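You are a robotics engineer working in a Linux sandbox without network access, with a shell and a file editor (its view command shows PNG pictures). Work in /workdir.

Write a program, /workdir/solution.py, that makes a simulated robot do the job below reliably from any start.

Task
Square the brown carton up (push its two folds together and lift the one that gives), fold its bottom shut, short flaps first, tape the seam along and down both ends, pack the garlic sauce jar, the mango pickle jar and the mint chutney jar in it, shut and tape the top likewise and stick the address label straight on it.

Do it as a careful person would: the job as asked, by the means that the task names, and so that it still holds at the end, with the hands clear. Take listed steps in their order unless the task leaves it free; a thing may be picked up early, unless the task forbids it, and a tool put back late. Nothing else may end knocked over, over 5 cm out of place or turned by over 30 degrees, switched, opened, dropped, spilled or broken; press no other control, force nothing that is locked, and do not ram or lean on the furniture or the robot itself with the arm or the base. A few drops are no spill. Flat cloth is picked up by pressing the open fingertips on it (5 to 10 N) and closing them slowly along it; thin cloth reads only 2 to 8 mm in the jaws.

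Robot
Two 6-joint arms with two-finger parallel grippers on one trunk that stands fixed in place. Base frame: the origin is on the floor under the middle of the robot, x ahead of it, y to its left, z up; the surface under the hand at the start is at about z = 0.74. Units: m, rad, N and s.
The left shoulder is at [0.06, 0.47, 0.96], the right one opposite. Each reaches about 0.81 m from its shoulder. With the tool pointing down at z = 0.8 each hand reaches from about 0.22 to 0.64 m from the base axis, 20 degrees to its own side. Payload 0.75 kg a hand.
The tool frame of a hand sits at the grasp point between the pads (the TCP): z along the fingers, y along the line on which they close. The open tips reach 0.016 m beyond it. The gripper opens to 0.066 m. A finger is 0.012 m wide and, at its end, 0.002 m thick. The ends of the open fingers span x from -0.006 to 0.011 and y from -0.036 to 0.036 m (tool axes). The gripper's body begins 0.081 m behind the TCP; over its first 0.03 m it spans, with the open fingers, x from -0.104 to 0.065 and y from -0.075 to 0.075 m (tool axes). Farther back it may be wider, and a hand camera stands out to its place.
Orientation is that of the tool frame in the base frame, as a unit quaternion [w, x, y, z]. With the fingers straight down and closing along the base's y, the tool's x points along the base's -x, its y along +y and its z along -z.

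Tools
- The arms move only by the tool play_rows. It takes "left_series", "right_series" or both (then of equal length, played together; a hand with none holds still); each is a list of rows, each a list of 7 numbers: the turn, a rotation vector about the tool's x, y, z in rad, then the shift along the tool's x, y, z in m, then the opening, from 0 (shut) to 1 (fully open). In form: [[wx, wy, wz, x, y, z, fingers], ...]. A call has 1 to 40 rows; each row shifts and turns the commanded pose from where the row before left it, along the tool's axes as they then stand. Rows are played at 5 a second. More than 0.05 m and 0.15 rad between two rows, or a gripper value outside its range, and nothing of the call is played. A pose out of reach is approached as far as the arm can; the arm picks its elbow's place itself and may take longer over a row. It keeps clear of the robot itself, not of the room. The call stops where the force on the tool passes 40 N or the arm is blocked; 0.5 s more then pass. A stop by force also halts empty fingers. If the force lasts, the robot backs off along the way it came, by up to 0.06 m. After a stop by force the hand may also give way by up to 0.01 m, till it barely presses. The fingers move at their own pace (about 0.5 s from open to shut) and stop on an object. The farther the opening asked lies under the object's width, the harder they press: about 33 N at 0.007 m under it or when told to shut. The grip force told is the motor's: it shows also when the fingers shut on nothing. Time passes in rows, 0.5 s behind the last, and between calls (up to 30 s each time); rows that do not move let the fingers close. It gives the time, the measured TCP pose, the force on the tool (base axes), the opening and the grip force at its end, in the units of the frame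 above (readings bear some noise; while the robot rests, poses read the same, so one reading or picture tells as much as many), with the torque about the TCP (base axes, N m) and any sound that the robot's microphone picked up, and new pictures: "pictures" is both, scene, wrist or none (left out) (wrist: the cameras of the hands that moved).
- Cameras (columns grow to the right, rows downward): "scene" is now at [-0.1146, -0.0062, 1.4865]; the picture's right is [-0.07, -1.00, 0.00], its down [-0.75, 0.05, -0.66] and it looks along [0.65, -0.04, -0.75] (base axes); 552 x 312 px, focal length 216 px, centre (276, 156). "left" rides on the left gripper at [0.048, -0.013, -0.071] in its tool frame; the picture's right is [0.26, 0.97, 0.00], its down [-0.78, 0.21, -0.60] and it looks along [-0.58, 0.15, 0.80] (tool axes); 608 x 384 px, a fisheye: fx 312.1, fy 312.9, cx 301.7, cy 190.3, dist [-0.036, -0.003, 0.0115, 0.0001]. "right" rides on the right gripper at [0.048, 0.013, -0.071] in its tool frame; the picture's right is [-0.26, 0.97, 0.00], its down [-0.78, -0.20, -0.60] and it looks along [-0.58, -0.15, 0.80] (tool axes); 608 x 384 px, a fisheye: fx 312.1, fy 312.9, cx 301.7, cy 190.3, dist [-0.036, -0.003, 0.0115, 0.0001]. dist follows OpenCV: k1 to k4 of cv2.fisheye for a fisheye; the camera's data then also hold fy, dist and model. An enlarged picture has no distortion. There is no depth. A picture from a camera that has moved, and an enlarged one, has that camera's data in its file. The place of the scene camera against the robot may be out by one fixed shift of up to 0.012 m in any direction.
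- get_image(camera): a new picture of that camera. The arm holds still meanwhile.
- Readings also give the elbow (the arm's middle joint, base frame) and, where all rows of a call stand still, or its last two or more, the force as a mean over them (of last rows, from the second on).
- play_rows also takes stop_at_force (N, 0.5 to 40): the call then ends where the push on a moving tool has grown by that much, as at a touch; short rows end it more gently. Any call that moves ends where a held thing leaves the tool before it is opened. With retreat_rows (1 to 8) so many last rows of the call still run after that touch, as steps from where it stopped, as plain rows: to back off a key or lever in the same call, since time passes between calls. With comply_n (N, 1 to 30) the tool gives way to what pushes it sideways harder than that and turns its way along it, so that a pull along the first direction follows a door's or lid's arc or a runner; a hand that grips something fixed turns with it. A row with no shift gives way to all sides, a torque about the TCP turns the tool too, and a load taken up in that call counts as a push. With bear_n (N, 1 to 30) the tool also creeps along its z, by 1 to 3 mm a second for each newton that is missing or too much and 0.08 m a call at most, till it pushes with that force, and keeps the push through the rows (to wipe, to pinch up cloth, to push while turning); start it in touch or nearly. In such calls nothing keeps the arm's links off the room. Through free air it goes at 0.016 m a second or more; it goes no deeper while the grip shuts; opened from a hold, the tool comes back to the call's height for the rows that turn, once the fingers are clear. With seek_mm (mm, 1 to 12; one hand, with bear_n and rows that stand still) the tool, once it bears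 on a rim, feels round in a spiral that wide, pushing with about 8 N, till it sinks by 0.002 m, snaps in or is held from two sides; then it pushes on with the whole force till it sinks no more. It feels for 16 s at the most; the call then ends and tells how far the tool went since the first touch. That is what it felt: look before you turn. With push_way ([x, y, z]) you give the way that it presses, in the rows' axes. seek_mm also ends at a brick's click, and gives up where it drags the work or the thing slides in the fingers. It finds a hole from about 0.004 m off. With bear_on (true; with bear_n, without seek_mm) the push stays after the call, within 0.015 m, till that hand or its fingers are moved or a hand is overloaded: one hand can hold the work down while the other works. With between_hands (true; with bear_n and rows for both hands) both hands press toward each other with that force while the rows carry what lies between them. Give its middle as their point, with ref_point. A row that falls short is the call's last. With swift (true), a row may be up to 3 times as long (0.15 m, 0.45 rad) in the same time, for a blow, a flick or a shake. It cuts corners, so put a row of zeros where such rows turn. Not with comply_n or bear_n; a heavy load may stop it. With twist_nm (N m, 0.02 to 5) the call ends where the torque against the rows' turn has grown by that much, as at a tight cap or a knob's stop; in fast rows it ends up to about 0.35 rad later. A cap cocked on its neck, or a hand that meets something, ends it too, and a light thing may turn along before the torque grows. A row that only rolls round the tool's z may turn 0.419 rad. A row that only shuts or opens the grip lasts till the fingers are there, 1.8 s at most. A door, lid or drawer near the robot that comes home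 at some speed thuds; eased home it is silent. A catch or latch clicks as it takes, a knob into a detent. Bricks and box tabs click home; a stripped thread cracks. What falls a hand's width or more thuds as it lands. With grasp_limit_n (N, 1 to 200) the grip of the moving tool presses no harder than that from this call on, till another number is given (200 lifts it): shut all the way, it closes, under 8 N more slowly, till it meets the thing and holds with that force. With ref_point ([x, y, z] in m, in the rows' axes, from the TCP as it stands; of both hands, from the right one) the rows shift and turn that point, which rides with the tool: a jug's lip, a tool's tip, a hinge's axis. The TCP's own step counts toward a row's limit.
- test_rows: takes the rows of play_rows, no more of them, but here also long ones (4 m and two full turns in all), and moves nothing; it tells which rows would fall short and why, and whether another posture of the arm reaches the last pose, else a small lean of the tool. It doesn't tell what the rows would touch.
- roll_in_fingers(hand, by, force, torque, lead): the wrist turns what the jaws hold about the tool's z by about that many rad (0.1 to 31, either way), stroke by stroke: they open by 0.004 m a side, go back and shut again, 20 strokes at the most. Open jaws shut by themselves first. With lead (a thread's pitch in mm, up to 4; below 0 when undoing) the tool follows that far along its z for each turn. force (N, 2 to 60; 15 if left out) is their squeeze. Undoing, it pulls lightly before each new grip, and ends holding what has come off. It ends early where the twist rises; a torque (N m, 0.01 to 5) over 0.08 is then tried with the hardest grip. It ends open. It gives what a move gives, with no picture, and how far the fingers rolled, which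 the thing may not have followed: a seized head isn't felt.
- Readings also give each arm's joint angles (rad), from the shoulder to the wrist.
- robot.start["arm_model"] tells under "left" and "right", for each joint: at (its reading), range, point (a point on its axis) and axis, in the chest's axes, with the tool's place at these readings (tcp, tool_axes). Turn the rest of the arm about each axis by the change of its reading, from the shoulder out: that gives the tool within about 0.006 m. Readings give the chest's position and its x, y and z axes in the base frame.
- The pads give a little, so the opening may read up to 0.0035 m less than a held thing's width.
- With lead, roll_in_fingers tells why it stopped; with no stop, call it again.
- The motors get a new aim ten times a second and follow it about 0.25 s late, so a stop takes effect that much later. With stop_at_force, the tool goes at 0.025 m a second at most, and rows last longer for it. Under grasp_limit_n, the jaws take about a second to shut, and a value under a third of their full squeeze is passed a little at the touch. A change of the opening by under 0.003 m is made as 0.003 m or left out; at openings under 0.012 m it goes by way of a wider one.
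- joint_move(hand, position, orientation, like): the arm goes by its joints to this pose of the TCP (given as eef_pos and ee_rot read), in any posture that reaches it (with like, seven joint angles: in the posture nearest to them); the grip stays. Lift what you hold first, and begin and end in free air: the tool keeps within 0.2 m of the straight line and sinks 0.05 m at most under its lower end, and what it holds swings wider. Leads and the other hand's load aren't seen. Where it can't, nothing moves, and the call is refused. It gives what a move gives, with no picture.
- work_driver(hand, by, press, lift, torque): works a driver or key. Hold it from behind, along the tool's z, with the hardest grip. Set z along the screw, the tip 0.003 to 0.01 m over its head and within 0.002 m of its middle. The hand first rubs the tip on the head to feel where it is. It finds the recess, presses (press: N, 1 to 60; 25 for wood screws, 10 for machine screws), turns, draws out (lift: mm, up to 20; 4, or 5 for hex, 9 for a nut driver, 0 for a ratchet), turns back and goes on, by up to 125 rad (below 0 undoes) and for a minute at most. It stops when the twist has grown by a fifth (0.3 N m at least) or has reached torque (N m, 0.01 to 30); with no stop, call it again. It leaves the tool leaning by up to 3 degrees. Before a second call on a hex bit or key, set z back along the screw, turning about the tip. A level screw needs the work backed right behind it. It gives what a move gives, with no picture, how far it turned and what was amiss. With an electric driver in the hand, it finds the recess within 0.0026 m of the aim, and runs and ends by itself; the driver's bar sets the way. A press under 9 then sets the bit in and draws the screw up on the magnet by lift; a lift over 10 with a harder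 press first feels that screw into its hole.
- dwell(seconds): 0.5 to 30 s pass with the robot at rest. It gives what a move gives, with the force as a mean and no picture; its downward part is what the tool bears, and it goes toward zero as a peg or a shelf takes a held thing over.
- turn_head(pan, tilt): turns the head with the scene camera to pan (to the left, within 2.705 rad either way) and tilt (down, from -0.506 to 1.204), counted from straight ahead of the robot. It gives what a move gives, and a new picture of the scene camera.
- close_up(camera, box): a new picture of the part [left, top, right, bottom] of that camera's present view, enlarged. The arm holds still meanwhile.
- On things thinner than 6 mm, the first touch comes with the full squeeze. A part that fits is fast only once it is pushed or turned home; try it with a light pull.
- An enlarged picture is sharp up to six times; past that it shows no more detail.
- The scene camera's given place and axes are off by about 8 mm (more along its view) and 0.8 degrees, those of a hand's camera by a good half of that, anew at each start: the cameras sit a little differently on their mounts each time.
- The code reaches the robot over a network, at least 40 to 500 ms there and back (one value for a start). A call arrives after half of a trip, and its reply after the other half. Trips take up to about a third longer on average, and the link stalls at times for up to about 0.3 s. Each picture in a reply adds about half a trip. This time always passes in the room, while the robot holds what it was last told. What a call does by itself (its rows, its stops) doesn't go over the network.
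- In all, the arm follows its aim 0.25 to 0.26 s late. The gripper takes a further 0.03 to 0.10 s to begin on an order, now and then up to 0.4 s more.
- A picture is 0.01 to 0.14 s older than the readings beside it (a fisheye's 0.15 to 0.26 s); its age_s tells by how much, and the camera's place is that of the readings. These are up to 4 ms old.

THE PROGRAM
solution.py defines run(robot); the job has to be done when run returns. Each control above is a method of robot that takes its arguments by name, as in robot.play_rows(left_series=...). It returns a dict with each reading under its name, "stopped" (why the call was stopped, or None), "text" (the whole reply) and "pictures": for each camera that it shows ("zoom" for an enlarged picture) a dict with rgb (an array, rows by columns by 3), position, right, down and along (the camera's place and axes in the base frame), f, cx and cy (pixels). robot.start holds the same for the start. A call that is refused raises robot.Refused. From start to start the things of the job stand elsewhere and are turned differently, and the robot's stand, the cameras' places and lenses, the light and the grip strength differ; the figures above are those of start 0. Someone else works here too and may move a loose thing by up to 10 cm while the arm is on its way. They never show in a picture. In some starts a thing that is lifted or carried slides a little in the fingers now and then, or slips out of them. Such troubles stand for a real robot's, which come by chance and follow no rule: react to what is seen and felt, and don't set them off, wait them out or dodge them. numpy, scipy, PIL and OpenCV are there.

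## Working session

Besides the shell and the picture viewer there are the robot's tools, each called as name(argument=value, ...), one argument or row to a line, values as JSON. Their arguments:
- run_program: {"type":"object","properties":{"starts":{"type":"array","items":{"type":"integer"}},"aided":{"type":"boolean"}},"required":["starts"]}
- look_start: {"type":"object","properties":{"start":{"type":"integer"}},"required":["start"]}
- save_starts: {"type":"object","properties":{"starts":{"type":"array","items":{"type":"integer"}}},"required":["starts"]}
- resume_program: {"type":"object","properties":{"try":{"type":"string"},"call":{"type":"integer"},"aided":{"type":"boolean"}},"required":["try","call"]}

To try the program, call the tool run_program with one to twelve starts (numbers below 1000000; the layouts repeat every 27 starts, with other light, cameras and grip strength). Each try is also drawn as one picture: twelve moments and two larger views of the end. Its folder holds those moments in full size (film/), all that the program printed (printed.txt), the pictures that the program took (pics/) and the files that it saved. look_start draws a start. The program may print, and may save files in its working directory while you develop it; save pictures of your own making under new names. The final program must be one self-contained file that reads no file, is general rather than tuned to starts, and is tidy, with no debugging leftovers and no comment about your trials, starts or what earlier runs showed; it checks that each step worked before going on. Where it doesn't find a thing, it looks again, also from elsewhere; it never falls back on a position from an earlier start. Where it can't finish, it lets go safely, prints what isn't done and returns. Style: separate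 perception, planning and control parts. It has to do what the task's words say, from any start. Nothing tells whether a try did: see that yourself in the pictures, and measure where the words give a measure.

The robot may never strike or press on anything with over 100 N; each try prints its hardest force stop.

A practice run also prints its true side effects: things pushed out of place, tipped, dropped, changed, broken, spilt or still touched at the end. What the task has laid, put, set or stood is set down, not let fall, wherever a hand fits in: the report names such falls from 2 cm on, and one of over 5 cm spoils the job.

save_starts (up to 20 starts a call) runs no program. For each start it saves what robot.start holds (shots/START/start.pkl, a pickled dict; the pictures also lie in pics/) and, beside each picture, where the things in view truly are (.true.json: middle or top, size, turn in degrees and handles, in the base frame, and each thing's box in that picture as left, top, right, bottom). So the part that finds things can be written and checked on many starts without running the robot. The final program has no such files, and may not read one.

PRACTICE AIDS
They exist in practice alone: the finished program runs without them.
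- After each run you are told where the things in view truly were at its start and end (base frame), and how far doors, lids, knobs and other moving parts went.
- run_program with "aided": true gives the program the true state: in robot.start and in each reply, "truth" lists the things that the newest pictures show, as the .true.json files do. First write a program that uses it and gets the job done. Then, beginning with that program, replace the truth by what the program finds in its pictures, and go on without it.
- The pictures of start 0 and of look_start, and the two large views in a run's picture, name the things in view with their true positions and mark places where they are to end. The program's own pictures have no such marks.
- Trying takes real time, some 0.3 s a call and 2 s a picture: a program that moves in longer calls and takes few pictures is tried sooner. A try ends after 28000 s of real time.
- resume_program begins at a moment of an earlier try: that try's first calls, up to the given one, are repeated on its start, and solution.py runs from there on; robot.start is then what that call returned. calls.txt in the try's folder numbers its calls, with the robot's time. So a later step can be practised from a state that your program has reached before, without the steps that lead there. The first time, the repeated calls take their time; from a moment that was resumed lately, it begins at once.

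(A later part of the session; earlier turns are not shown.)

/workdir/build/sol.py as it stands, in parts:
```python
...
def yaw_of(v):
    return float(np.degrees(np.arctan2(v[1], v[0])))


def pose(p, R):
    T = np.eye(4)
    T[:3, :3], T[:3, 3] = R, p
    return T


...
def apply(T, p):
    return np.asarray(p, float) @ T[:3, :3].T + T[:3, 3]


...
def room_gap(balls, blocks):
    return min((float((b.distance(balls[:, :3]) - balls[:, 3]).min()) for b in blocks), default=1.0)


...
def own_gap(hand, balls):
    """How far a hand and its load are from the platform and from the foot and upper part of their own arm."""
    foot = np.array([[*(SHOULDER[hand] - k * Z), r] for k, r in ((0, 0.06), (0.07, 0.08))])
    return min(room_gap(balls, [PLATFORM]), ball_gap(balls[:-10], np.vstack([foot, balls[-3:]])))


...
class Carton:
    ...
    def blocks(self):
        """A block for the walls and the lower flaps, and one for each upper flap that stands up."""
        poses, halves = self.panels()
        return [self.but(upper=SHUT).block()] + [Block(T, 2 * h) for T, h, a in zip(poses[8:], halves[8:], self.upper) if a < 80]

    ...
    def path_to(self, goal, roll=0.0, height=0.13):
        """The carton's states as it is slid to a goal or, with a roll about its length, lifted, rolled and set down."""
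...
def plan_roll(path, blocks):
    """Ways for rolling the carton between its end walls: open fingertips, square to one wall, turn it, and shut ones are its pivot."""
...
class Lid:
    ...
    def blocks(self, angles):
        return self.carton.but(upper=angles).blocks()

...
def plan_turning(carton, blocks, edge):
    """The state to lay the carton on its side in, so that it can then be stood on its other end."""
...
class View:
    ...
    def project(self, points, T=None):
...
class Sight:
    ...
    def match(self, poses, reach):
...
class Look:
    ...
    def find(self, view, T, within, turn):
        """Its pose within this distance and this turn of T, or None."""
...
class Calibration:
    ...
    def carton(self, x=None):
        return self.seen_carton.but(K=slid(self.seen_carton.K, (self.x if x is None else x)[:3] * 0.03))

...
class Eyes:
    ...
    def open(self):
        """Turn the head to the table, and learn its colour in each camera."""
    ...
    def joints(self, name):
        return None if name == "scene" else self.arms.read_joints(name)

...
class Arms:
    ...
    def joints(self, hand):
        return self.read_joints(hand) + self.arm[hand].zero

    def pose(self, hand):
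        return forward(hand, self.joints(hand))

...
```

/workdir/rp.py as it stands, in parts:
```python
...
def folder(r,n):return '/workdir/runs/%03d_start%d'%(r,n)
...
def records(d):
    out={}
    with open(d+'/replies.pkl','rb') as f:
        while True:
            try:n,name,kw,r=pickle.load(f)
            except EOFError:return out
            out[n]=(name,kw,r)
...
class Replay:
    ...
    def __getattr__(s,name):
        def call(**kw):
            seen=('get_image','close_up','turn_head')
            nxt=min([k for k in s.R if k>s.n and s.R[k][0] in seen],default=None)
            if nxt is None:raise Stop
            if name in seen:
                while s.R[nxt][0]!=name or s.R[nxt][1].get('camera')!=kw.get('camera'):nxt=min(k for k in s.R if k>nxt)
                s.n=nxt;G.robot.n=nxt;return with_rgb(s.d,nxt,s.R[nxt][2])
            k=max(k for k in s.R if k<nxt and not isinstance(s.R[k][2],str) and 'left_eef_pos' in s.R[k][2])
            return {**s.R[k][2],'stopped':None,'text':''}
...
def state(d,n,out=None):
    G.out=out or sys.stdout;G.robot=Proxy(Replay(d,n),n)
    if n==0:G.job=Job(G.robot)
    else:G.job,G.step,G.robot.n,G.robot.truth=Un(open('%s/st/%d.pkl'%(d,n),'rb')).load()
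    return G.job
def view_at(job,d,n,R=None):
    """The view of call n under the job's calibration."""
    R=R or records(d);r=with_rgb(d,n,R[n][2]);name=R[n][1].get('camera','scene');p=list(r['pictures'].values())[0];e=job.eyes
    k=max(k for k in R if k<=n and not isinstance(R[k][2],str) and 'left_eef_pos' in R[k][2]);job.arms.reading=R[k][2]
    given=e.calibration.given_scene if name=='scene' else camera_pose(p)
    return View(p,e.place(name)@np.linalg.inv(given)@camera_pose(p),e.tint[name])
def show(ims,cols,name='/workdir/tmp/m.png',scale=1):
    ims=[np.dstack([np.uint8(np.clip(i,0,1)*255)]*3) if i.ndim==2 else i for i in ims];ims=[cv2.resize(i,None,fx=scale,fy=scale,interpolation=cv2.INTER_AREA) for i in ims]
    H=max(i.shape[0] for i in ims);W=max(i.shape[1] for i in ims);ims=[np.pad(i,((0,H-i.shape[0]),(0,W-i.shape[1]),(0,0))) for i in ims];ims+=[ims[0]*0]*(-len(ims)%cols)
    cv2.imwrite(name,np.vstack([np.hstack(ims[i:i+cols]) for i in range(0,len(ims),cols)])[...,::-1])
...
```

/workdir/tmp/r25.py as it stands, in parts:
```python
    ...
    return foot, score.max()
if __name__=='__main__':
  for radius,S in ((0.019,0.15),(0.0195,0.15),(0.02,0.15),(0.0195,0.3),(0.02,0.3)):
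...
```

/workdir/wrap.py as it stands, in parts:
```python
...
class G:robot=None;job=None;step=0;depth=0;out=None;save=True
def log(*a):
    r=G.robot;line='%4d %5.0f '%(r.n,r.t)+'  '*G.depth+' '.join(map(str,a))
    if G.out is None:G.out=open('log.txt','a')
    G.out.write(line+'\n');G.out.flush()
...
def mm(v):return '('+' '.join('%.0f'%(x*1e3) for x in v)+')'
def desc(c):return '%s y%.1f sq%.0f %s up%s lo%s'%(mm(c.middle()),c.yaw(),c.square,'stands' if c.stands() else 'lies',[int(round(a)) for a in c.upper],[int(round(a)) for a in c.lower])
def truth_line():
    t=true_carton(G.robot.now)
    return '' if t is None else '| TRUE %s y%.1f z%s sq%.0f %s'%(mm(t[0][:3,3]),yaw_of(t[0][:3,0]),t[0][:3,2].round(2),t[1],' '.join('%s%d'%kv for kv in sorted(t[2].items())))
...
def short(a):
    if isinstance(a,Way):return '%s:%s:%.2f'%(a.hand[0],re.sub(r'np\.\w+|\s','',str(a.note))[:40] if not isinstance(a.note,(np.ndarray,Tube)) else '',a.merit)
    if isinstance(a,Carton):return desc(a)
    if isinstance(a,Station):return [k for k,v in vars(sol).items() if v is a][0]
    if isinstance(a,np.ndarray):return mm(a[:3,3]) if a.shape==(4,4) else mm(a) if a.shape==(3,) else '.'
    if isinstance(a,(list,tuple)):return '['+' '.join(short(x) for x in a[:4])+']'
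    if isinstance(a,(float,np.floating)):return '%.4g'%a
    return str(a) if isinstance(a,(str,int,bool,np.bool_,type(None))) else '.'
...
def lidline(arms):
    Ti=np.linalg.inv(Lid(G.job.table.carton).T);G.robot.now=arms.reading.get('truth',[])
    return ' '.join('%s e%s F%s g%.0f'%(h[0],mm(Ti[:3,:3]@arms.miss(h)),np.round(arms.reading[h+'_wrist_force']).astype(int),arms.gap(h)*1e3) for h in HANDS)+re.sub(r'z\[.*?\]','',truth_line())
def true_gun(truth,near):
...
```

```bash
cd /workdir; f(){ sed 's/  */ /g; s/axis [^]]*\]//; s/ lo\[[0-9, -]*\]//; s/ gap 0.0/ g/; s/ tilt0//; s/sauce jar\|pickle jar\|chutney jar//' | grep -v "> bring\|find_jar\|find_gun" | cut -c1-${W:-170}; }; awk '$1>=262 && $1<=312' runs/086_start225/log.txt | f; echo; awk '$1>=314 && $1<=360' runs/086_start223/log.txt | f; echo; for s in 217 218 219 220 228 242; do sed -n '/== turning/,/== packing/p' runs/086_start$s/log.txt | f | grep "start\|find_c" | head -3; done
```

```text
 264 518 find_carton (384 -129 861) y-42.9 sq91 stands up[84, 86, 80, 88] | TRUE (378 -134 861) y-43.5 z[ 0. -0.01 -1. ] sq90 bb90 fb90 lb90 rb90 
 265 518 find_tape [1 1 1 1 1 1 1 1 1 1 1] [1 1 1] 
 265 518 == turning the carton over
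 265 518 > start l:(195,10):0.20 r:(45,0,1):1.00
 274 545 find_carton (389 -145 861) y-58.2 sq91 stands up[5, 90, 90, 90] | TRUE (383 -150 861) y-59.0 z[ 0. -0.01 -1. ] sq90 bb90 fb90 lb90 rb90 
 274 545 PRINT Trouble in turning the carton over: the carton has not turned
 274 545 > recover
 282 545 find_carton (390 -145 861) y-58.3 sq91 stands up[2, 90, 90, 90] | TRUE (383 -150 861) y-59.0 z[ 0. -0.01 -1. ] sq90 bb90 fb90 lb90 rb90 
 282 545 > start l:(210,10):0.39 r:(45,0,1):1.00
 290 572 find_carton (410 -144 814) y-73.1 sq91 lies up[2, 90, 90, 90] | TRUE (405 -149 813) y-73.7 z[-0.96 -0.28 -0. ] sq90 bt5 fb90 
 290 572 place [(410 -180 861) y-75.0 sq91 lies up[2, 90, 90, 90] 0.6204] 
 290 572 > carry (410 -180 861) y-75.0 sq91 lies up[2, 90, 90, 90]
 290 572 > start r:(6,60,1,0.0):0.31
 296 586 grasp right carton g023 miss (1 -3 1) 
 304 597 find_carton (464 -185 815) y-76.2 sq83 lies up[2, 90, 90, 90] | TRUE (408 -193 792) y-76.7 z[-0. 0.01 1. ] sq90 bb90 bt5 ft-1 rb90 
 304 597 place [(410 -180 861) y-75.0 sq83 lies up[2, 90, 90, 90] 1] 
 304 597 > carry (410 -180 861) y-75.0 sq83 lies up[2, 90, 90, 90]
 304 597 > start r:(6,45,1,0.0):0.64
 310 612 PRINT Trouble in turning the carton over: the right hand has missed the carton
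 310 612 > recover
 310 612 > withdraw right

 315 708 find_carton (398 -133 861) y-43.3 sq91 stands up[85, 88, 81, 84] | TRUE (406 -134 861) y-43.8 z[ 0. -0.01 -1. ] sq90 bb90 fb90 lb90 rb90 
 316 708 find_tape [1 1 1 1 1 1 1 1 1 1 1] [1 1 1] 
 316 708 == turning the carton over
 316 708 > start l:(195,10):0.59 r:(45,0,1):1.00
 322 728 STOPPED stopped in row 26 (left hand): the force on the tool passed its limit at 40 N (the readings are from after the stop); the commanded pose is now the measu
 324 730 PRINT Trouble in turning the carton over: stopped in row 26 (left hand): the force on the tool passed its limit at 40 N (the readings are from after the stop)
 324 730 > recover
 324 730 > withdraw left right
 333 739 find_carton (416 -135 814) y-69.5 sq91 lies up[90, 90, 90, 90] | TRUE (424 -137 813) y-69.6 z[-0.94 -0.35 0. ] sq90 fb90 rb90 
 333 739 place [(410 -165 792) y-75.0 sq91 lies up[90, 90, 90, 90] 0.6204] 
 333 739 > carry (410 -165 792) y-75.0 sq91 lies up[90, 90, 90, 90]
 333 739 > start r:(6,60,1,0.0):0.31
 338 755 grasp right carton g024 miss (-0 0 -1) 
 344 768 find_carton (413 -165 792) y-75.9 sq90 stands up[1, 0, 0, 0] | TRUE (420 -166 792) y-76.2 z[-0. 0.01 1. ] sq90 bb90 rb90 
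 344 768 == packing the jars
 344 768 > take_jar left mint  20
 344 768 > start l:120:1.00
 351 779 grasp left mint  g405 miss (0 1 0) 
 352 781 > stand_jar left (253 0 740) 20
 359 791 jar_stands True mint  (253 0 740) | TRUE (263 -1 773) y-131.0 

 424 863 > start l:(60,0,-1):0.97 r:(-30,-10):0.48
 430 887 find_carton (429 -140 814) y-72.9 sq91 lies up[90, 90, 90, 90] | TRUE (436 -142 813) y-73.3 z[-0.96 -0.29 -0. ] sq89 fb90 
 430 887 > start r:(6,60,1,0.0):0.31
 508 1059 > start l:(195,10):0.50 r:(45,0,1):1.00
 517 1094 find_carton (436 -171 814) y-57.1 sq91 lies up[90, 90, 90, 90] | TRUE (445 -168 813) y-57.5 z[-0.84 -0.54 -0. ] sq90 bt1 fb90 
 517 1094 > start r:(6,45,1,0.0):0.86
 374 714 > start l:(195,10):0.24 r:(45,0,1):1.00
 383 743 find_carton (428 -139 814) y-63.0 sq91 lies up[90, 90, 90, 90] | TRUE (425 -142 813) y-63.7 z[-0.9 -0.44 -0. ] sq90 fb90 
 383 743 > start r:(6,45,1,0.0):0.86
 325 723 > start l:(60,0,-1):0.97 r:(150,10):0.27
 334 754 find_carton (431 -140 814) y-73.5 sq91 lies up[90, 90, 90, 90] | TRUE (434 -142 813) y-73.6 z[-0.96 -0.28 0. ] sq90 fb90 rb90 
 334 754 > start r:(6,60,1,0.0):0.31
 337 620 > start l:(60,0,-1):0.97 r:(150,10):0.48
 343 644 find_carton (428 -140 814) y-73.1 sq91 lies up[90, 90, 90, 90] | TRUE (430 -138 813) y-72.4 z[-0.95 -0.3 0. ] sq90 bt1 fb90 
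 343 644 > start r:(6,60,1,0.0):0.31
 365 824 > start l:(60,0,-1):0.97 r:(-30,-10):0.40
 371 850 find_carton (425 -139 814) y-72.9 sq91 lies up[90, 90, 90, 90] | TRUE (425 -140 813) y-72.3 z[-0.95 -0.3 0. ] sq89 bt1 fb90 
 371 850 > start r:(6,60,1,0.0):0.31
```

```bash
cd /workdir; f(){ sed 's/  */ /g; s/axis [^]]*\]//; s/ lo\[[0-9, -]*\]//; s/ gap 0.0/ g/; s/ tilt0//; s/sauce jar\|pickle jar\|chutney jar//' | grep -v "> bring\|find_jar\|find_gun" | cut -c1-${W:-170}; }; awk '$1<=232' runs/086_start218/log.txt | f | head -60; for s in 216 217 219 220 221 223 225 228 233 238 242; do echo "# $s $(grep -h 'lift_fold' runs/086_start$s/log.txt | sed 's/  */ /g' | cut -c1-50 | tr '\n' ';') $(grep -h steps runs/086_start$s/printed.txt)"; done
```

```text
 2 2 == looking the table over
 16 7 find_carton (546 -199 746) y-84.8 sq2 lies up[0, 0, 0, 0] 
 76 144 find_carton (499 -191 746) y-84.5 sq2 lies up[0, 0, 0, 0] 
 76 144 look_round zero L[ 0.2 -0.2 0. 0.8 0.6 1.2] R[ 0.1 -0.3 0.5 -1.3 1.8 -1.7] looks 17 [10s]
 76 144 == squaring the carton up
 76 144 place [(470 -155 746) y-91.0 sq2 lies up[0, 0, 0, 0] 0.3102] [4s]
 76 144 > carry (470 -155 746) y-91.0 sq2 lies up[0, 0, 0, 0]
 76 144 > start l:(-0.085,16,-1):0.58 r:(0.0,8,-1):1.00
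 80 164 settle left FAILED miss (-1 2 4) 
 90 181 find_carton (474 -159 746) y-90.1 sq2 lies up[0, 0, 0, 0] | TRUE (481 -155 747) y-89.3 z[1. 0.01 0.03] sq2 
 90 181 > start l::0.38 r::1.00
 98 197 STOPPED stopped in row 4 (left hand): the force on the tool passed its limit at 40 N (the readings are from after the stop); the commanded pose is now the measure
 100 200 PRINT Trouble in squaring the carton up: stopped in row 4 (left hand): the force on the tool passed its limit at 40 N (the readings are from after the stop)
 100 200 > recover
 100 200 > withdraw left right
 109 207 find_carton (474 -159 746) y-90.1 sq2 lies up[0, 0, 0, 0] | TRUE (481 -155 747) y-89.3 z[1. 0.01 0.03] sq2 
 109 207 > start l::0.38 r::1.00
 113 220 settle left FAILED miss (-1 -0 -11) 
 122 233 STOPPED stopped in row 4 (left hand): the force on the tool passed its limit at 40 N (the readings are from after the stop); the commanded pose is now the measur
 123 234 PRINT Trouble in squaring the carton up: stopped in row 4 (left hand): the force on the tool passed its limit at 40 N (the readings are from after the stop)
 123 234 > recover
 123 234 > withdraw left right
 131 242 find_carton (474 -159 746) y-90.1 sq2 lies up[0, 0, 0, 0] | TRUE (481 -155 747) y-89.3 z[1. 0.01 0.03] sq2 
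 131 242 > start l::0.38 r::1.00
 147 272 touch_folds slack (-4 0 -9) right z 8.6 miss 0.1 
 155 282 lift_fold (20, 0.048) below 0.0010 
 174 318 find_carton (481 -111 746) y-93.2 sq2 lies up[0, 0, 0, 0] 
 174 318 place [(470 -155 746) y-91.0 sq2 lies up[0, 0, 0, 0] 0.3102] [5s]
 174 318 > carry (470 -155 746) y-91.0 sq2 lies up[0, 0, 0, 0]
 174 318 > start l:(-0.085,8,-1):0.52 r:(0.0,8,-1):1.00
 185 345 find_carton (472 -150 746) y-91.7 sq2 lies up[0, 0, 0, 0] | TRUE (479 -147 747) y-90.9 z[ 1. -0.02 0.03] sq2 
 185 345 > start l::0.22 r::1.00
 194 362 STOPPED stopped in row 4 (left hand): the force on the tool passed its limit at 40 N (the readings are from after the stop); the commanded pose is now the measur
 196 364 PRINT Trouble in squaring the carton up: stopped in row 4 (left hand): the force on the tool passed its limit at 40 N (the readings are from after the stop)
 196 364 > recover
 196 364 > withdraw left right
 204 372 find_carton (472 -150 746) y-91.5 sq2 lies up[0, 0, 0, 0] | TRUE (479 -147 747) y-90.9 z[ 1. -0.02 0.03] sq2 
 204 372 place [(470 -155 746) y-91.0 sq2 lies up[0, 0, 0, 0] 0.3102] [5s]
 204 372 > carry (470 -155 746) y-91.0 sq2 lies up[0, 0, 0, 0]
 204 372 > start l:(-0.085,8,-1):0.92 r:(0.0,8,-1):1.00
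 208 389 settle left FAILED miss (-0 -2 5) 
 211 394 settle right FAILED miss (-2 3 -1) 
 218 405 find_carton (473 -154 746) y-91.0 sq2 lies up[0, 0, 0, 0] | TRUE (479 -150 747) y-90.3 z[ 1. -0. 0.03] sq2 
 218 405 > start l::0.31 r::1.00
 229 424 touch_folds slack (-2 0 -5) right z 8.7 miss 0.4 
# 216  102 190 lift_fold (26, 0.046) below 0.0010 ; steps 0:153 1:223 cpu 50 08:58:48
# 217  113 195 lift_fold (26, 0.046) below 0.0010 ; steps 0:143 1:226 2:662 3:863 4:911 5:1155 cpu 107 09:18:31
# 219  111 190 lift_fold (32, 0.04) below 0.0010 ; steps 0:136 1:222 2:368 3:714 4:768 5:1120 6:1337 cpu 81 09:19:52
# 220  113 231 lift_fold (26, 0.046) below 0.0010 ; steps 0:164 1:268 2:499 3:723 4:782 5:1049 6:1256 cpu 94 09:18:38
# 221  115 241 lift_fold (32, 0.04) below 0.0010 ; steps 0:165 1:275 cpu 36 08:55:11
# 223  116 221 lift_fold (32, 0.04) below 0.0010 ; steps 0:153 1:257 2:505 3:708 4:768 5:996 6:1172 cpu 104 09:18:29
# 225  107 179 lift_fold (26, 0.046) below 0.0010 ; steps 0:132 1:210 2:352 3:518 cpu 55 09:01:54
# 228  109 180 lift_fold (26, 0.046) below 0.0010 ; steps 0:127 1:210 2:428 3:620 4:668 5:851 6:1001 7:1178 8:1262 cpu 91 09:18:15
# 233  114 202 lift_fold (32, 0.04) below 0.0010 ; steps 0:146 1:235 cpu 29 08:53:52
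# 238  108 218 lift_fold None below 0.0020 ; 132 255 lift_fold (26, 0.046) below 0.0020 ; steps 0:156 1:290 2:651 3:1265 4:1323 cpu 89 09:20:40
# 242  130 265 lift_fold (26, 0.046) below 0.0010 ; steps 0:148 1:299 2:632 3:824 4:876 5:1096 cpu 110 09:17:45
```

```bash
cd /workdir; cat > tmp/r26.py <<'E'
import sys;sys.path.insert(0,'/workdir')
from rp import *
def dump(r,st,a,b):
    d=folder(r,st);R=records(d);job=state(d,max(j for j in map(lambda f:int(f[:-4]),os.listdir(d+'/st')) if j<=a))
    for k in range(a,b+1):
        name,kw,rep=R[k]
        if isinstance(rep,str) or 'left_eef_pos' not in rep:continue
        job.arms.reading=rep;G.robot.now=rep.get('truth',[])
        print(k,name,max([len(v) for v in kw.values() if isinstance(v,list)]+[0]),' '.join('%s%s z%s F%s'%(h[0],mm(job.arms.pose(h)[:3,3]),job.arms.pose(h)[:3,2].round(1),np.round(rep[h+'_wrist_force']).astype(int)) for h in HANDS).replace('  ',' '),'q',job.arms.joints('left').round(2),truth_line()[6:50],(rep.get('stopped') or '')[:30])
    return job
if __name__=='__main__':
    job=dump(*map(int,sys.argv[1:5]));t=job.table;print({n[:5]:mm(f) for n,f in t.jars.items()},mm(t.board[:3,3]),yaw_of(t.board[:3,0]),'label',mm(t.label[:3,3]),'edge',t.edge)
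E
python3 tmp/r26.py 86 218 91 99 | sed 's/  */ /g'; python3 tmp/r26.py 86 218 110 122| sed 's/  */ /g';  python3 tmp/r26.py 86 223 317 323| sed 's/  */ /g'; python3 tmp/r26.py 86 225 266 273| sed 's/  */ /g'
```

```text
91 play_rows 15 l(473 36 925) z[ 0. -0.2 -1. ] F[-23 21 -5] r(475 -324 942) z[ 0. 0.4 -0.9] F[-12 -2 0] q [ 0.76 0.88 0.65 0.15 1.47 -0.82] (481 -156 747) y-89.7 z[1. 0.01 0.01] sq2 
92 play_rows 3 l(473 36 934) z[-0. -0.2 -1. ] F[ 23 -22 5] r(475 -324 942) z[ 0. 0.4 -0.9] F[-10 -2 1] q [ 0.76 0.89 0.6 0.16 1.51 -0.82] (481 -156 747) y-89.7 z[1. 0.01 0.01] sq2 
93 play_rows 3 l(474 37 930) z[-0. -0.2 -1. ] F[ 22 -21 6] r(475 -324 942) z[ 0. 0.4 -0.9] F[-9 -1 1] q [ 0.76 0.89 0.61 0.15 1.5 -0.82] (481 -156 747) y-89.7 z[1. 0.01 0.01] sq2 
94 play_rows 3 l(476 37 929) z[ 0. -0.2 -1. ] F[ 20 -19 5] r(475 -324 942) z[ 0. 0.4 -0.9] F[-9 -1 1] q [ 0.75 0.89 0.61 0.15 1.49 -0.82] (481 -156 747) y-89.7 z[1. 0.01 0.01] sq2 
95 play_rows 3 l(476 37 928) z[ 0. -0.2 -1. ] F[ 18 -16 5] r(474 -323 938) z[-0. 0.4 -0.9] F[ 3 -1 6] q [ 0.75 0.89 0.61 0.15 1.49 -0.82] (481 -156 747) y-89.7 z[1. 0.01 0.01] sq2 
97 play_rows 5 l(477 41 772) z[-0. -0.2 -1. ] F[ 6 -5 3] r(473 -323 789) z[ 0. 0.4 -0.9] F[4 0 6] q [ 0.75 1.02 0.89 0.17 1.1 -0.88] (481 -156 747) y-89.7 z[1. 0.01 0.01] sq2 
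98 play_rows 4 l(478 40 758) z[-0. -0.2 -1. ] F[ 11 -11 4] r(472 -324 770) z[-0. 0.4 -0.9] F[-4 -1 4] q [ 0.75 1.05 0.88 0.17 1.08 -0.88] (481 -156 747) y-89.7 z[1. 0.01 0.01] sq2 stopped in row 4 (left hand): 
99 joint_move 7 l(477 40 758) z[-0. -0.2 -1. ] F[-3 3 9] r(471 -324 770) z[-0. 0.4 -0.9] F[-4 -1 1] q [ 0.75 1.05 0.88 0.17 1.08 -0.88] (481 -156 747) y-89.7 z[1. 0.01 0.01] sq2 
{'garli': '(414 119 749)', 'mango': '(428 198 749)', 'mint ': '(442 276 749)'} (428 198 740) 80.05701883446442 label (612 115 815) edge 0.30200000000000016
110 play_rows 15 l(471 41 925) z[-0. -0.2 -1. ] F[-21 20 -4] r(476 -322 939) z[ 0. 0.4 -0.9] F[-14 -2 -1] q [ 0.76 0.85 0.69 0.15 1.45 -0.82] (481 -156 747) y-89.7 z[1. 0.01 0.01] sq2 
111 play_rows 3 l(475 36 938) z[ 0. -0.2 -1. ] F[ 5 -4 0] r(477 -323 939) z[ 0. 0.4 -0.9] F[-13 -1 0] q [ 0.76 0.88 0.6 0.15 1.51 -0.82] (481 -156 747) y-89.7 z[1. 0.01 0.01] sq2 
112 play_rows 3 l(477 34 933) z[ 0. -0.2 -1. ] F[ 17 -14 6] r(477 -323 938) z[ 0. 0.4 -0.9] F[-10 -1 2] q [ 0.76 0.91 0.56 0.15 1.52 -0.81] (481 -156 747) y-89.7 z[1. 0.01 0.01] sq2 
113 play_rows 3 l(474 37 916) z[-0. -0.2 -1. ] F[ 27 -24 3] r(477 -323 939) z[ 0. 0.4 -0.9] F[-10 -1 1] q [ 0.76 0.9 0.62 0.15 1.49 -0.81] (481 -156 747) y-89.7 z[1. 0.01 0.01] sq2 
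114 play_rows 3 l(474 37 914) z[-0. -0.2 -1. ] F[ 24 -23 3] r(473 -323 935) z[-0. 0.4 -0.9] F[6 1 4] q [ 0.76 0.9 0.64 0.15 1.47 -0.81] (481 -156 747) y-89.7 z[1. 0.01 0.01] sq2 
115 play_rows 3 l(474 37 916) z[-0. -0.2 -1. ] F[ 23 -22 2] r(473 -324 937) z[ 0. 0.4 -0.9] F[6 2 4] q [ 0.76 0.9 0.64 0.15 1.47 -0.81] (481 -156 747) y-89.7 z[1. 0.01 0.01] sq2 
117 play_rows 5 l(472 39 768) z[-0. -0.2 -1. ] F[ 6 -5 4] r(471 -324 793) z[ 0. 0.4 -0.9] F[ 3 -1 5] q [ 0.76 1.03 0.88 0.17 1.11 -0.88] (481 -156 747) y-89.7 z[1. 0.01 0.01] sq2 
118 play_rows 4 l(474 40 758) z[-0. -0.2 -1. ] F[-2 4 26] r(470 -324 769) z[-0. 0.4 -0.9] F[-10 -5 14] q [ 0.75 1.04 0.89 0.17 1.08 -0.88] (481 -156 747) y-89.7 z[1. 0.01 0.01] sq2 
119 play_rows 2 l(474 39 758) z[-0. -0.2 -1. ] F[-9 8 1] r(469 -324 788) z[-0. 0.4 -0.9] F[-1 0 -9] q [ 0.75 1.04 0.89 0.17 1.08 -0.89] (481 -156 747) y-89.7 z[1. 0.01 0.01] sq2 
120 play_rows 3 l(475 39 759) z[-0. -0.2 -1. ] F[-5 4 0] r(471 -322 778) z[ 0. 0.4 -0.9] F[-12 -2 5] q [ 0.75 1.04 0.89 0.17 1.08 -0.89] (481 -156 747) y-89.7 z[1. 0.01 0.01] sq2 
121 play_rows 1 l(475 39 759) z[-0. -0.2 -1. ] F[-4 3 0] r(471 -322 777) z[ 0. 0.4 -0.9] F[ 1 2 -4] q [ 0.75 1.04 0.89 0.17 1.08 -0.89] (481 -156 747) y-89.7 z[1. 0.01 0.01] sq2 
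122 play_rows 5 l(480 33 758) z[ 0. -0.2 -1. ] F[ 20 -20 1] r(471 -322 778) z[ 0. 0.4 -0.9] F[-4 0 0] q [ 0.76 1.08 0.81 0.15 1.11 -0.85] (481 -156 747) y-89.7 z[1. 0.01 0.01] sq2 stopped in row 4 (left hand): 
{'garli': '(414 119 749)', 'mango': '(428 198 749)', 'mint ': '(442 276 749)'} (428 198 740) 80.05701883446442 label (612 115 815) edge 0.30200000000000016
317 play_rows 23 l(266 -50 922) z[ 0.8 -0.6 -0.1] F[-1 12 5] r(490 -260 918) z[-0.5 0.5 -0.7] F[-21 -4 0] q [ 1.43 0.55 1.92 0.93 -0.96 -0.79] (406 -134 861) y-43.8 z[ 0. 0. -1.] sq90 b 
318 play_rows 3 l(265 -51 914) z[ 0.7 -0.6 -0.2] F[0 3 6] r(490 -260 917) z[-0.5 0.5 -0.7] F[-19 -3 0] q [ 1.43 0.56 1.91 0.93 -0.95 -0.78] (406 -134 861) y-43.8 z[ 0. 0. -1.] sq90 b 
319 play_rows 3 l(264 -49 908) z[ 0.7 -0.6 -0.2] F[-2 5 5] r(490 -260 917) z[-0.5 0.5 -0.7] F[-18 -3 0] q [ 1.43 0.57 1.92 0.92 -0.95 -0.78] (406 -134 861) y-43.8 z[ 0. 0. -1.] sq90 b 
320 play_rows 3 l(265 -48 910) z[ 0.8 -0.6 -0.2] F[0 2 6] r(490 -260 917) z[-0.5 0.5 -0.7] F[-15 -2 0] q [ 1.43 0.57 1.92 0.92 -0.96 -0.77] (406 -134 861) y-43.8 z[ 0. 0. -1.] sq90 b 
322 play_rows 31 l(399 -23 911) z[ 0.4 -0.9 0.1] F[ 7 -9 -5] r(510 -231 882) z[-0.4 0.6 -0.7] F[-2 0 -7] q [ 0.85 0.71 1.84 -0.4 -1.08 1.54] (428 -149 814) y-70.6 z[-0.94 -0.33 -0. ] stopped in row 26 (left hand):
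323 joint_move 7 l(399 -23 909) z[ 0.4 -0.9 0.1] F[-3 4 9] r(510 -230 884) z[-0.4 0.6 -0.7] F[-1 0 -8] q [ 0.85 0.71 1.85 -0.4 -1.08 1.54] (427 -149 814) y-70.5 z[-0.94 -0.33 -0. ] 
{'garli': '(291 353 749)', 'mango': '(336 287 749)', 'mint ': '(382 222 749)'} (336 287 740) -55.191574325240644 label (515 279 815) edge 0.20800000000000005
266 play_rows 21 l(251 -45 911) z[ 0.7 -0.6 -0.2] F[0 8 5] r(478 -253 917) z[-0.5 0.5 -0.7] F[-18 -4 1] q [ 1.46 0.56 1.94 0.96 -0.97 -0.78] (378 -134 861) y-43.5 z[-0. -0. -1.] sq90 b 
267 play_rows 3 l(250 -45 908) z[ 0.8 -0.6 -0.2] F[0 8 6] r(478 -253 917) z[-0.5 0.5 -0.7] F[-19 -4 0] q [ 1.47 0.56 1.94 0.98 -0.98 -0.8 ] (378 -134 861) y-43.5 z[-0. -0. -1.] sq90 b 
268 play_rows 3 l(250 -45 908) z[ 0.8 -0.6 -0.2] F[0 7 5] r(478 -254 916) z[-0.5 0.5 -0.7] F[4 2 4] q [ 1.47 0.56 1.94 0.98 -0.98 -0.8 ] (378 -134 861) y-43.5 z[-0. -0. -1.] sq90 b 
270 play_rows 31 l(378 4 882) z[ 0.3 -0.9 0. ] F[ 6 -6 -1] r(527 -262 874) z[-0.3 0.6 -0.7] F[-2 0 -8] q [ 0.84 0.7 1.98 -0.41 -1.15 1.49] (368 -148 879) y-53.3 z[ 0.11 -0.16 -0.98] 
271 play_rows 19 l(248 419 1082) z[ 0.2 -0. -1. ] F[ 7 -4 5] r(251 -417 1081) z[ 0.2 0. -1. ] F[8 3 6] q [ 0.32 -0.66 2.08 -0.06 1.55 0.31] (383 -150 861) y-59.0 z[ 0. -0.01 -1. ] 
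{'garli': '(313 342 749)', 'mango': '(344 268 749)', 'mint ': '(376 195 749)'} (344 268 740) -66.49023070542704 label (499 213 815) edge 0.22200000000000006
```

```bash
cd /workdir; cat > tmp/r27.py <<'E'
import sys;sys.path.insert(0,'/workdir')
from rp import *
r=int(sys.argv[1]);out={}
for d in sorted(glob.glob('/workdir/runs/%03d_start*'%r)):
    R=records(d);L=[l for l in open(d+'/log.txt') if re.match(r'\s*\d+\s+\d+\s+(==|> (carry|fold_|hook|take_|stand_|lay_|peel))',l)]
    marks=[(int(l.split()[0]),l.split()[3][:10] if l.split()[2]=='>' else '='+l.split()[3][:6]) for l in L]
    for k,(name,kw,rep) in R.items():
        if name!='play_rows' or isinstance(rep,str):continue
        m=[x for x in marks if x[0]<k]
        if not m:continue
        for h in HANDS:
            if h+'_series' in kw:out.setdefault((m[-1][1],h),[]).append((np.linalg.norm(rep[h+'_wrist_force']),rep[h+'_joint angles'][3],d[-3:],k,rep[h+'_eef_pos'][2]))
for key,v in sorted(out.items()):
    v.sort(reverse=True);print(key,'minq2 %.2f'%min(x[1] for x in v),' | '.join('%.0fN q%.2f %s:%d z%.2f'%x for x in v[:4]))
E
python3 tmp/r27.py 86
```

```text
('=lookin', 'left') minq2 0.65 34N q0.72 218:27 z0.89 | 32N q0.65 216:27 z0.90 | 31N q0.69 228:27 z0.98 | 30N q0.92 219:39 z0.92
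('=lookin', 'right') minq2 0.65 30N q0.76 216:60 z0.94 | 30N q0.79 219:58 z0.94 | 30N q0.73 221:48 z0.93 | 29N q0.66 220:67 z0.92
('=squari', 'left') minq2 1.25 23N q1.25 216:92 z0.76 | 20N q1.31 216:105 z0.87 | 20N q1.33 216:103 z0.78 | 18N q1.41 216:89 z0.76
('=squari', 'right') minq2 0.88 29N q1.35 216:100 z0.80 | 27N q0.88 216:118 z1.01 | 26N q1.34 216:99 z0.79 | 25N q1.33 216:97 z0.78
('=turnin', 'left') minq2 1.39 20N q1.41 228:341 z0.87 | 19N q1.44 242:369 z0.88 | 18N q1.98 219:381 z0.86 | 18N q1.42 220:332 z0.88
('=turnin', 'right') minq2 0.90 24N q0.99 218:515 z0.87 | 24N q0.90 218:509 z0.92 | 24N q0.98 242:366 z0.90 | 23N q0.93 220:326 z0.90
('carry', 'left') minq2 0.56 37N q0.64 218:220 z0.93 | 37N q0.59 228:88 z0.92 | 36N q0.62 218:113 z0.91 | 36N q0.72 218:156 z0.79
('carry', 'right') minq2 0.52 34N q1.80 225:93 z0.76 | 31N q0.80 233:178 z1.01 | 30N q0.81 218:311 z1.01 | 30N q0.84 233:179 z1.01
('fold_longs', 'left') minq2 1.24 34N q1.44 223:189 z0.97 | 31N q1.62 216:189 z0.97 | 31N q1.45 221:185 z0.96 | 31N q1.44 238:231 z0.97
('fold_longs', 'right') minq2 1.38 27N q1.89 216:189 z0.96 | 27N q1.72 216:260 z0.96 | 27N q1.93 217:209 z0.97 | 26N q1.93 238:231 z0.96
('fold_short', 'left') minq2 0.94 15N q0.94 220:148 z1.03 | 14N q0.94 228:142 z1.03 | 14N q2.00 219:657 z0.89 | 14N q2.00 219:658 z0.89
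('fold_short', 'right') minq2 1.57 12N q2.08 221:150 z1.08 | 12N q2.09 219:150 z1.07 | 11N q2.07 216:139 z1.08 | 11N q2.08 228:143 z1.08
('hook_longs', 'left') minq2 1.35 18N q1.92 219:692 z0.89 | 17N q1.92 219:732 z0.89 | 17N q1.83 220:528 z0.89 | 17N q1.68 242:579 z0.90
('hook_longs', 'right') minq2 1.40 18N q1.50 216:141 z1.02 | 17N q1.94 219:732 z0.89 | 17N q1.50 219:152 z1.03 | 17N q1.41 218:352 z1.04
('lay_gun', 'left') minq2 0.95 27N q0.96 221:104 z0.75 | 25N q1.14 221:98 z0.75 | 25N q1.05 221:116 z0.77 | 23N q1.20 221:130 z0.75
('lay_gun', 'right') minq2 1.62 27N q1.86 221:114 z0.83 | 27N q1.87 221:113 z0.81 | 27N q1.88 221:112 z0.80 | 23N q1.89 221:111 z0.80
('lay_strip', 'left') minq2 0.85 30N q0.93 219:263 z0.93 | 26N q0.93 238:566 z0.93 | 26N q0.89 219:259 z0.97 | 26N q1.28 238:422 z0.93
('lay_strip', 'right') minq2 0.93 27N q1.35 228:321 z1.00 | 27N q1.24 228:625 z0.94 | 27N q1.37 220:304 z0.98 | 27N q1.36 220:310 z0.98
('peel_label', 'left') minq2 1.61 22N q1.81 228:658 z0.83 | 17N q1.65 228:676 z0.87 | 17N q1.77 228:677 z0.88 | 16N q1.89 228:678 z0.93
('peel_label', 'right') minq2 1.42 18N q1.49 228:674 z0.87 | 15N q1.44 228:670 z0.91 | 14N q1.49 228:673 z0.86 | 13N q1.50 228:680 z0.88
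('stand_jar', 'left') minq2 1.37 21N q1.37 218:540 z0.89 | 18N q1.56 219:406 z0.89 | 18N q1.46 228:446 z0.88 | 18N q1.56 219:481 z0.89
('take_gun', 'right') minq2 2.07 18N q2.62 219:206 z0.87 | 18N q2.76 228:568 z0.87 | 18N q2.70 238:414 z0.86 | 18N q2.69 223:565 z0.87
('take_jar', 'left') minq2 1.66 15N q1.66 218:530 z0.90 | 13N q1.74 217:442 z0.90 | 13N q2.42 219:480 z0.89 | 12N q2.00 228:387 z0.90
('take_jar', 'right') minq2 0.54 32N q0.65 219:550 z0.89 | 32N q0.65 219:572 z0.89 | 31N q0.66 219:595 z0.89 | 31N q0.74 219:617 z0.89
```

```bash
cd /workdir; ls runs/086_start223/film runs/086_start225/film | tr '\n' ' '; cat > tmp/r28.py <<'E'
import sys;sys.path.insert(0,'/workdir')
from rp import *
for st,n in ((223,315),(225,264),(225,282),(219,373),(217,423)):
    d=folder(86,st);job=state(d,max(j for j in map(lambda f:int(f[:-4]),os.listdir(d+'/st')) if j<=n+1));t=job.table
    goal=plan_turning(t.carton,t.blocks(),t.edge);path=t.carton.path_to(goal,-90);ways=plan_roll(path,t.blocks())
    print(st,desc(goal),[short(w) for w in ways])
    w=max(ways,key=lambda w:w.grips[0])
    for i,(T,b,q) in enumerate(zip(w.poses,w.balls,w.path)):
        if st==223 or i in(2,10):
          k=(b[:,2]-b[:,3]).argmin();print('  ',i,mm(T[:3,3]),T[:3,2].round(1),T[:3,1].round(1),'low %.0f ball %d'%((b[k,2]-b[k,3]-TABLE)*1e3,k),'room %.0f own %.0f'%(room_gap(b,t.blocks())*1e3,own_gap(w.hand,b)*1e3),q.round(1))
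E
python3 tmp/r28.py | sed 's/  */ /g'
```

```text
runs/086_start223/film: 00_0s.png 01_34s.png 02_84s.png 03_136s.png 04_197s.png 05_305s.png 06_435s.png 07_612s.png 08_851s.png 09_1003s.png 10_1180s.png 11_1352s.png  runs/086_start225/film: 00_0s.png 01_19s.png 02_47s.png 03_87s.png 04_118s.png 05_159s.png 06_198s.png 07_253s.png 08_313s.png 09_436s.png 10_540s.png 11_649s.png 223 (430 -140 814) y-60.0 sq91 lies up[90, 90, 90, 90] lo[0, 0, 0, 0] ['l:(195,10):0.59', 'r:(45,0,1):1.00']
 0 (265 -47 908) [ 0.7 -0.6 -0.2] [0.7 0.7 0.3] low 115 ball 22 room 211 own 24 [ 1.4 0.6 1.9 0.9 -1. -0.8]
 1 (279 -61 888) [ 0.7 -0.6 -0.2] [0.7 0.7 0.3] low 95 ball 22 room 203 own 24 [ 1.4 0.7 1.9 0.9 -0.9 -0.8]
 2 (287 -68 888) [ 0.7 -0.6 -0.2] [0.7 0.7 0.3] low 95 ball 22 room 205 own 24 [ 1.4 0.7 1.8 0.9 -0.9 -0.8]
 3 (287 -68 908) [ 0.7 -0.6 -0.2] [0.7 0.7 0.3] low 115 ball 22 room 214 own 40 [ 1.4 0.6 1.8 0.9 -0.9 -0.8]
 4 (299 -60 927) [ 0.7 -0.7 -0.2] [0.7 0.7 0. ] low 136 ball 22 room 200 own 60 [ 1.3 0.5 1.9 0.8 -0.8 -0.5]
 5 (312 -51 937) [ 0.6 -0.8 -0.2] [ 0.7 0.7 -0.2] low 146 ball 23 room 185 own 77 [ 1.2 0.5 1.9 0.6 -0.7 -0.2]
 6 (327 -43 939) [ 0.6 -0.8 -0.2] [ 0.7 0.6 -0.4] low 147 ball 23 room 167 own 90 [ 1.2 0.5 2. 0.3 -0.7 0.2]
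 7 (343 -35 932) [ 0.5 -0.8 -0.1] [ 0.6 0.5 -0.6] low 142 ball 23 room 148 own 97 [ 1.1 0.5 2. 0.1 -0.8 0.6]
 8 (359 -28 916) [ 0.5 -0.9 -0.1] [ 0.5 0.4 -0.8] low 119 ball 21 room 127 own 96 [ 1. 0.6 2. -0.1 -0.8 0.9]
 9 (375 -23 904) [ 0.4 -0.9 -0.1] [ 0.4 0.3 -0.9] low 97 ball 21 room 94 own 104 [ 0.9 0.6 1.9 -0.3 -0.9 1.3]
 10 (390 -18 899) [ 0.3 -0.9 -0. ] [ 0.2 0.1 -1. ] low 86 ball 21 room 68 own 121 [ 0.9 0.7 1.9 -0.4 -1. 1.5]
 11 (390 -18 842) [ 0.3 -0.9 -0. ] [ 0.2 0.1 -1. ] low 29 ball 21 room 27 own 105 [ 0.9 0.8 1.8 -0.4 -1.1 1.5]
 12 (385 -9 842) [ 0.3 -0.9 -0. ] [ 0.2 0.1 -1. ] low 29 ball 21 room 26 own 101 [ 0.9 0.8 1.9 -0.4 -1.1 1.5]
 13 (375 8 862) [ 0.3 -0.9 -0. ] [ 0.2 0.1 -1. ] low 49 ball 21 room 40 own 95 [ 0.8 0.7 2. -0.4 -1.1 1.5]
225 (430 -140 814) y-60.0 sq91 lies up[90, 90, 90, 90] lo[0, 0, 0, 0] ['l:(195,10):0.20', 'r:(45,0,1):1.00']
 2 (273 -65 888) [ 0.8 -0.6 -0.2] [0.7 0.7 0.3] low 95 ball 22 room 188 own 19 [ 1.4 0.7 1.8 0.9 -0.9 -0.8]
 10 (390 -18 899) [ 0.3 -0.9 -0. ] [ 0.2 0.1 -1. ] low 86 ball 21 room 60 own 121 [ 0.9 0.7 1.9 -0.4 -1. 1.5]
225 (430 -140 814) y-60.0 sq91 lies up[2, 90, 90, 90] lo[0, 0, 0, 0] ['l:(210,10):0.39', 'r:(45,0,1):1.00']
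 2 (299 -54 887) [ 0.6 -0.8 -0.2] [0.7 0.5 0.5] low 96 ball 22 room 152 own 22 [ 1.3 0.6 2. 0.4 -0.9 -0.8]
 10 (390 -18 899) [ 0.4 -0.9 -0.1] [ 0.4 0.3 -0.9] low 94 ball 21 room 70 own 122 [ 0.9 0.6 1.9 -0.4 -0.9 1.3]
219 (430 -140 814) y-60.0 sq91 lies up[90, 90, 90, 90] lo[0, 0, 0, 0] ['l:(195,10):0.24', 'r:(45,0,1):1.00']
 2 (275 -71 888) [ 0.8 -0.6 -0.2] [0.6 0.7 0.3] low 95 ball 22 room 225 own 20 [ 1.4 0.7 1.8 1. -0.9 -0.8]
 10 (390 -18 899) [ 0.3 -0.9 -0. ] [ 0.2 0.1 -1. ] low 86 ball 21 room 74 own 121 [ 0.9 0.7 1.9 -0.4 -1. 1.5]
217 (430 -140 814) y-74.0 sq92 lies up[90, 90, 90, 90] lo[0, 0, 0, 0] ['l:(60,0,-1):0.97', 'r:(-30,-10):0.48']
 2 (452 -237 887) [-0.7 0.7 -0.2] [0.6 0.6 0.5] low 64 ball 24 room 124 own 122 [0.2 1. 1.2 1.1 1.9 0.3]
 10 (490 -253 899) [-0.4 0.9 -0.1] [ 0.5 0.1 -0.9] low 94 ball 19 room 81 own 127 [0.1 0.9 1.3 1.3 1.8 1.9]
```

```bash
cd /workdir; f(){ sed 's/  */ /g; s/axis [^]]*\]//; s/ lo\[[0-9, -]*\]//; s/ gap 0.0/ g/; s/ tilt0//; s/sauce jar\|pickle jar\|chutney jar//' | grep -v "> bring\|find_jar\|find_gun" | cut -c1-${W:-170}; }; sed -n '/== sticking/,$p' runs/086_start228/log.txt | f; ls runs/086_start228/film; python3 - <<'E'
import cv2,glob,numpy as np
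fs=sorted(glob.glob('/workdir/runs/086_start228/pics/*.png'))[-1:]
a=cv2.imread('/workdir/runs/086_start228/film.png');print(a.shape,fs)
b=cv2.imread(fs[0]);h=a.shape[0];a=a[int(h*0.6):]
W=a.shape[1];b=np.pad(b,((0,0),(0,W-b.shape[1]),(0,0)))
cv2.imwrite('/workdir/tmp/m.png',np.vstack([a,b]))
E
```

```text
 642 1178 == sticking the label on
 642 1178 > peel_label
 642 1178 > start l:(20,1):0.04
 644 1186 find_label left (536 204 815) y13.1 moved 6.5 | TRUE (542 202 815) y-77.0 
 644 1186 > start l:(20,1):0.04
 647 1195 find_label left (559 198 815) y11.0 moved 23.4 | TRUE (542 202 815) y-77.0 
 647 1195 > start l:(20,1):0.04
 650 1205 find_label left (537 202 815) y13.0 moved 22.3 | TRUE (542 202 815) y-77.0 
 650 1205 > start l:(20,1):0.04
 653 1214 find_label left (547 198 815) y11.9 moved 10.7 | TRUE (542 202 815) y-77.0 
 656 1216 find_label left (542 200 815) y12.7 moved 5.5 | TRUE (542 202 815) y-77.0 
 658 1218 grasp left label g002 miss (1 -1 5) 
 661 1224 > start l::0.89
 669 1234 > start r:(150,15,1):0.85
 684 1262 confirm_label (402 -110 845) y-44.4 | TRUE (401 -101 845) y-133.0 
 684 1262 PRINT The carton is packed, taped and labelled.
00_0s.png
01_45s.png
02_87s.png
03_140s.png
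04_195s.png
05_278s.png
06_443s.png
07_614s.png
08_809s.png
09_953s.png
10_1121s.png
11_1262s.png
(1000, 1280, 3) ['/workdir/runs/086_start228/pics/740_zoom.png']
```

View /workdir/tmp/m.png

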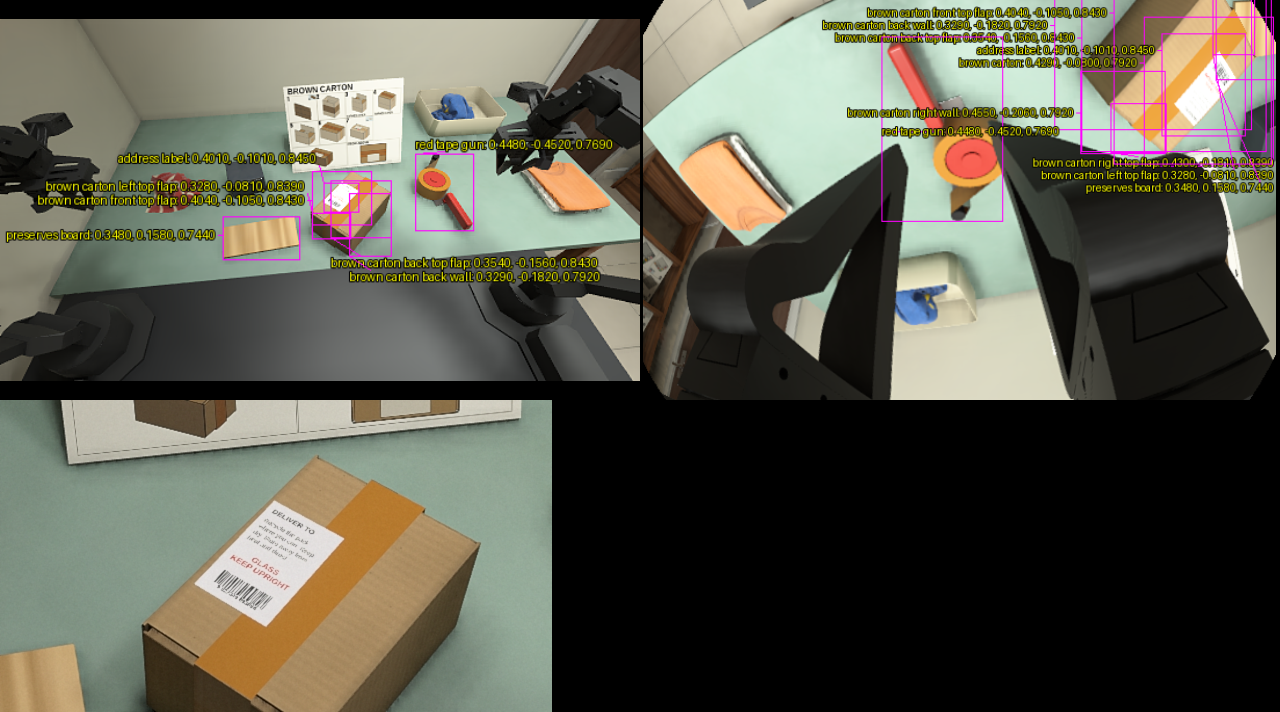

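```bash
cd /workdir; cat > tmp/r29.py <<'E'
import sys;sys.path.insert(0,'/workdir')
from rp import *
d=folder(86,228);job=state(d,641);ims=[];L0=job.table.label;print(mm(L0[:3,3]),yaw_of(L0[:3,0]))
for k in (644,647,653,656):
    v=view_at(job,d,k);U=LABEL_LOOK.find(v,L0,0.03,7);im=v.rgb.copy()
    for T,c in ((L0,(0,255,255)),(U,(255,0,255))):
        if T is not None:cv2.polylines(im,[np.int32(v.project(apply(T,np.array([[x,y,0] for x,y in ((-.05,-.031),(0,-.031),(.05,-.031),(.05,.031),(0,.031),(-.05,.031),(-.05,0))]))).round())],True,c,1)
    print(k,U is not None and mm(U[:3,3]),mm(v.T[:3,3]));ims+=[im,LABEL_LOOK.mask(v)]
show(ims[:4],2)
E
python3 tmp/r29.py
```

```text
(541 200 815) 12.688622616255577
644 (536 204 815) (351 211 876)
647 (559 198 815) (345 214 876)
653 (547 198 815) (348 211 875)
656 (542 200 815) (-111 2 1476)
```

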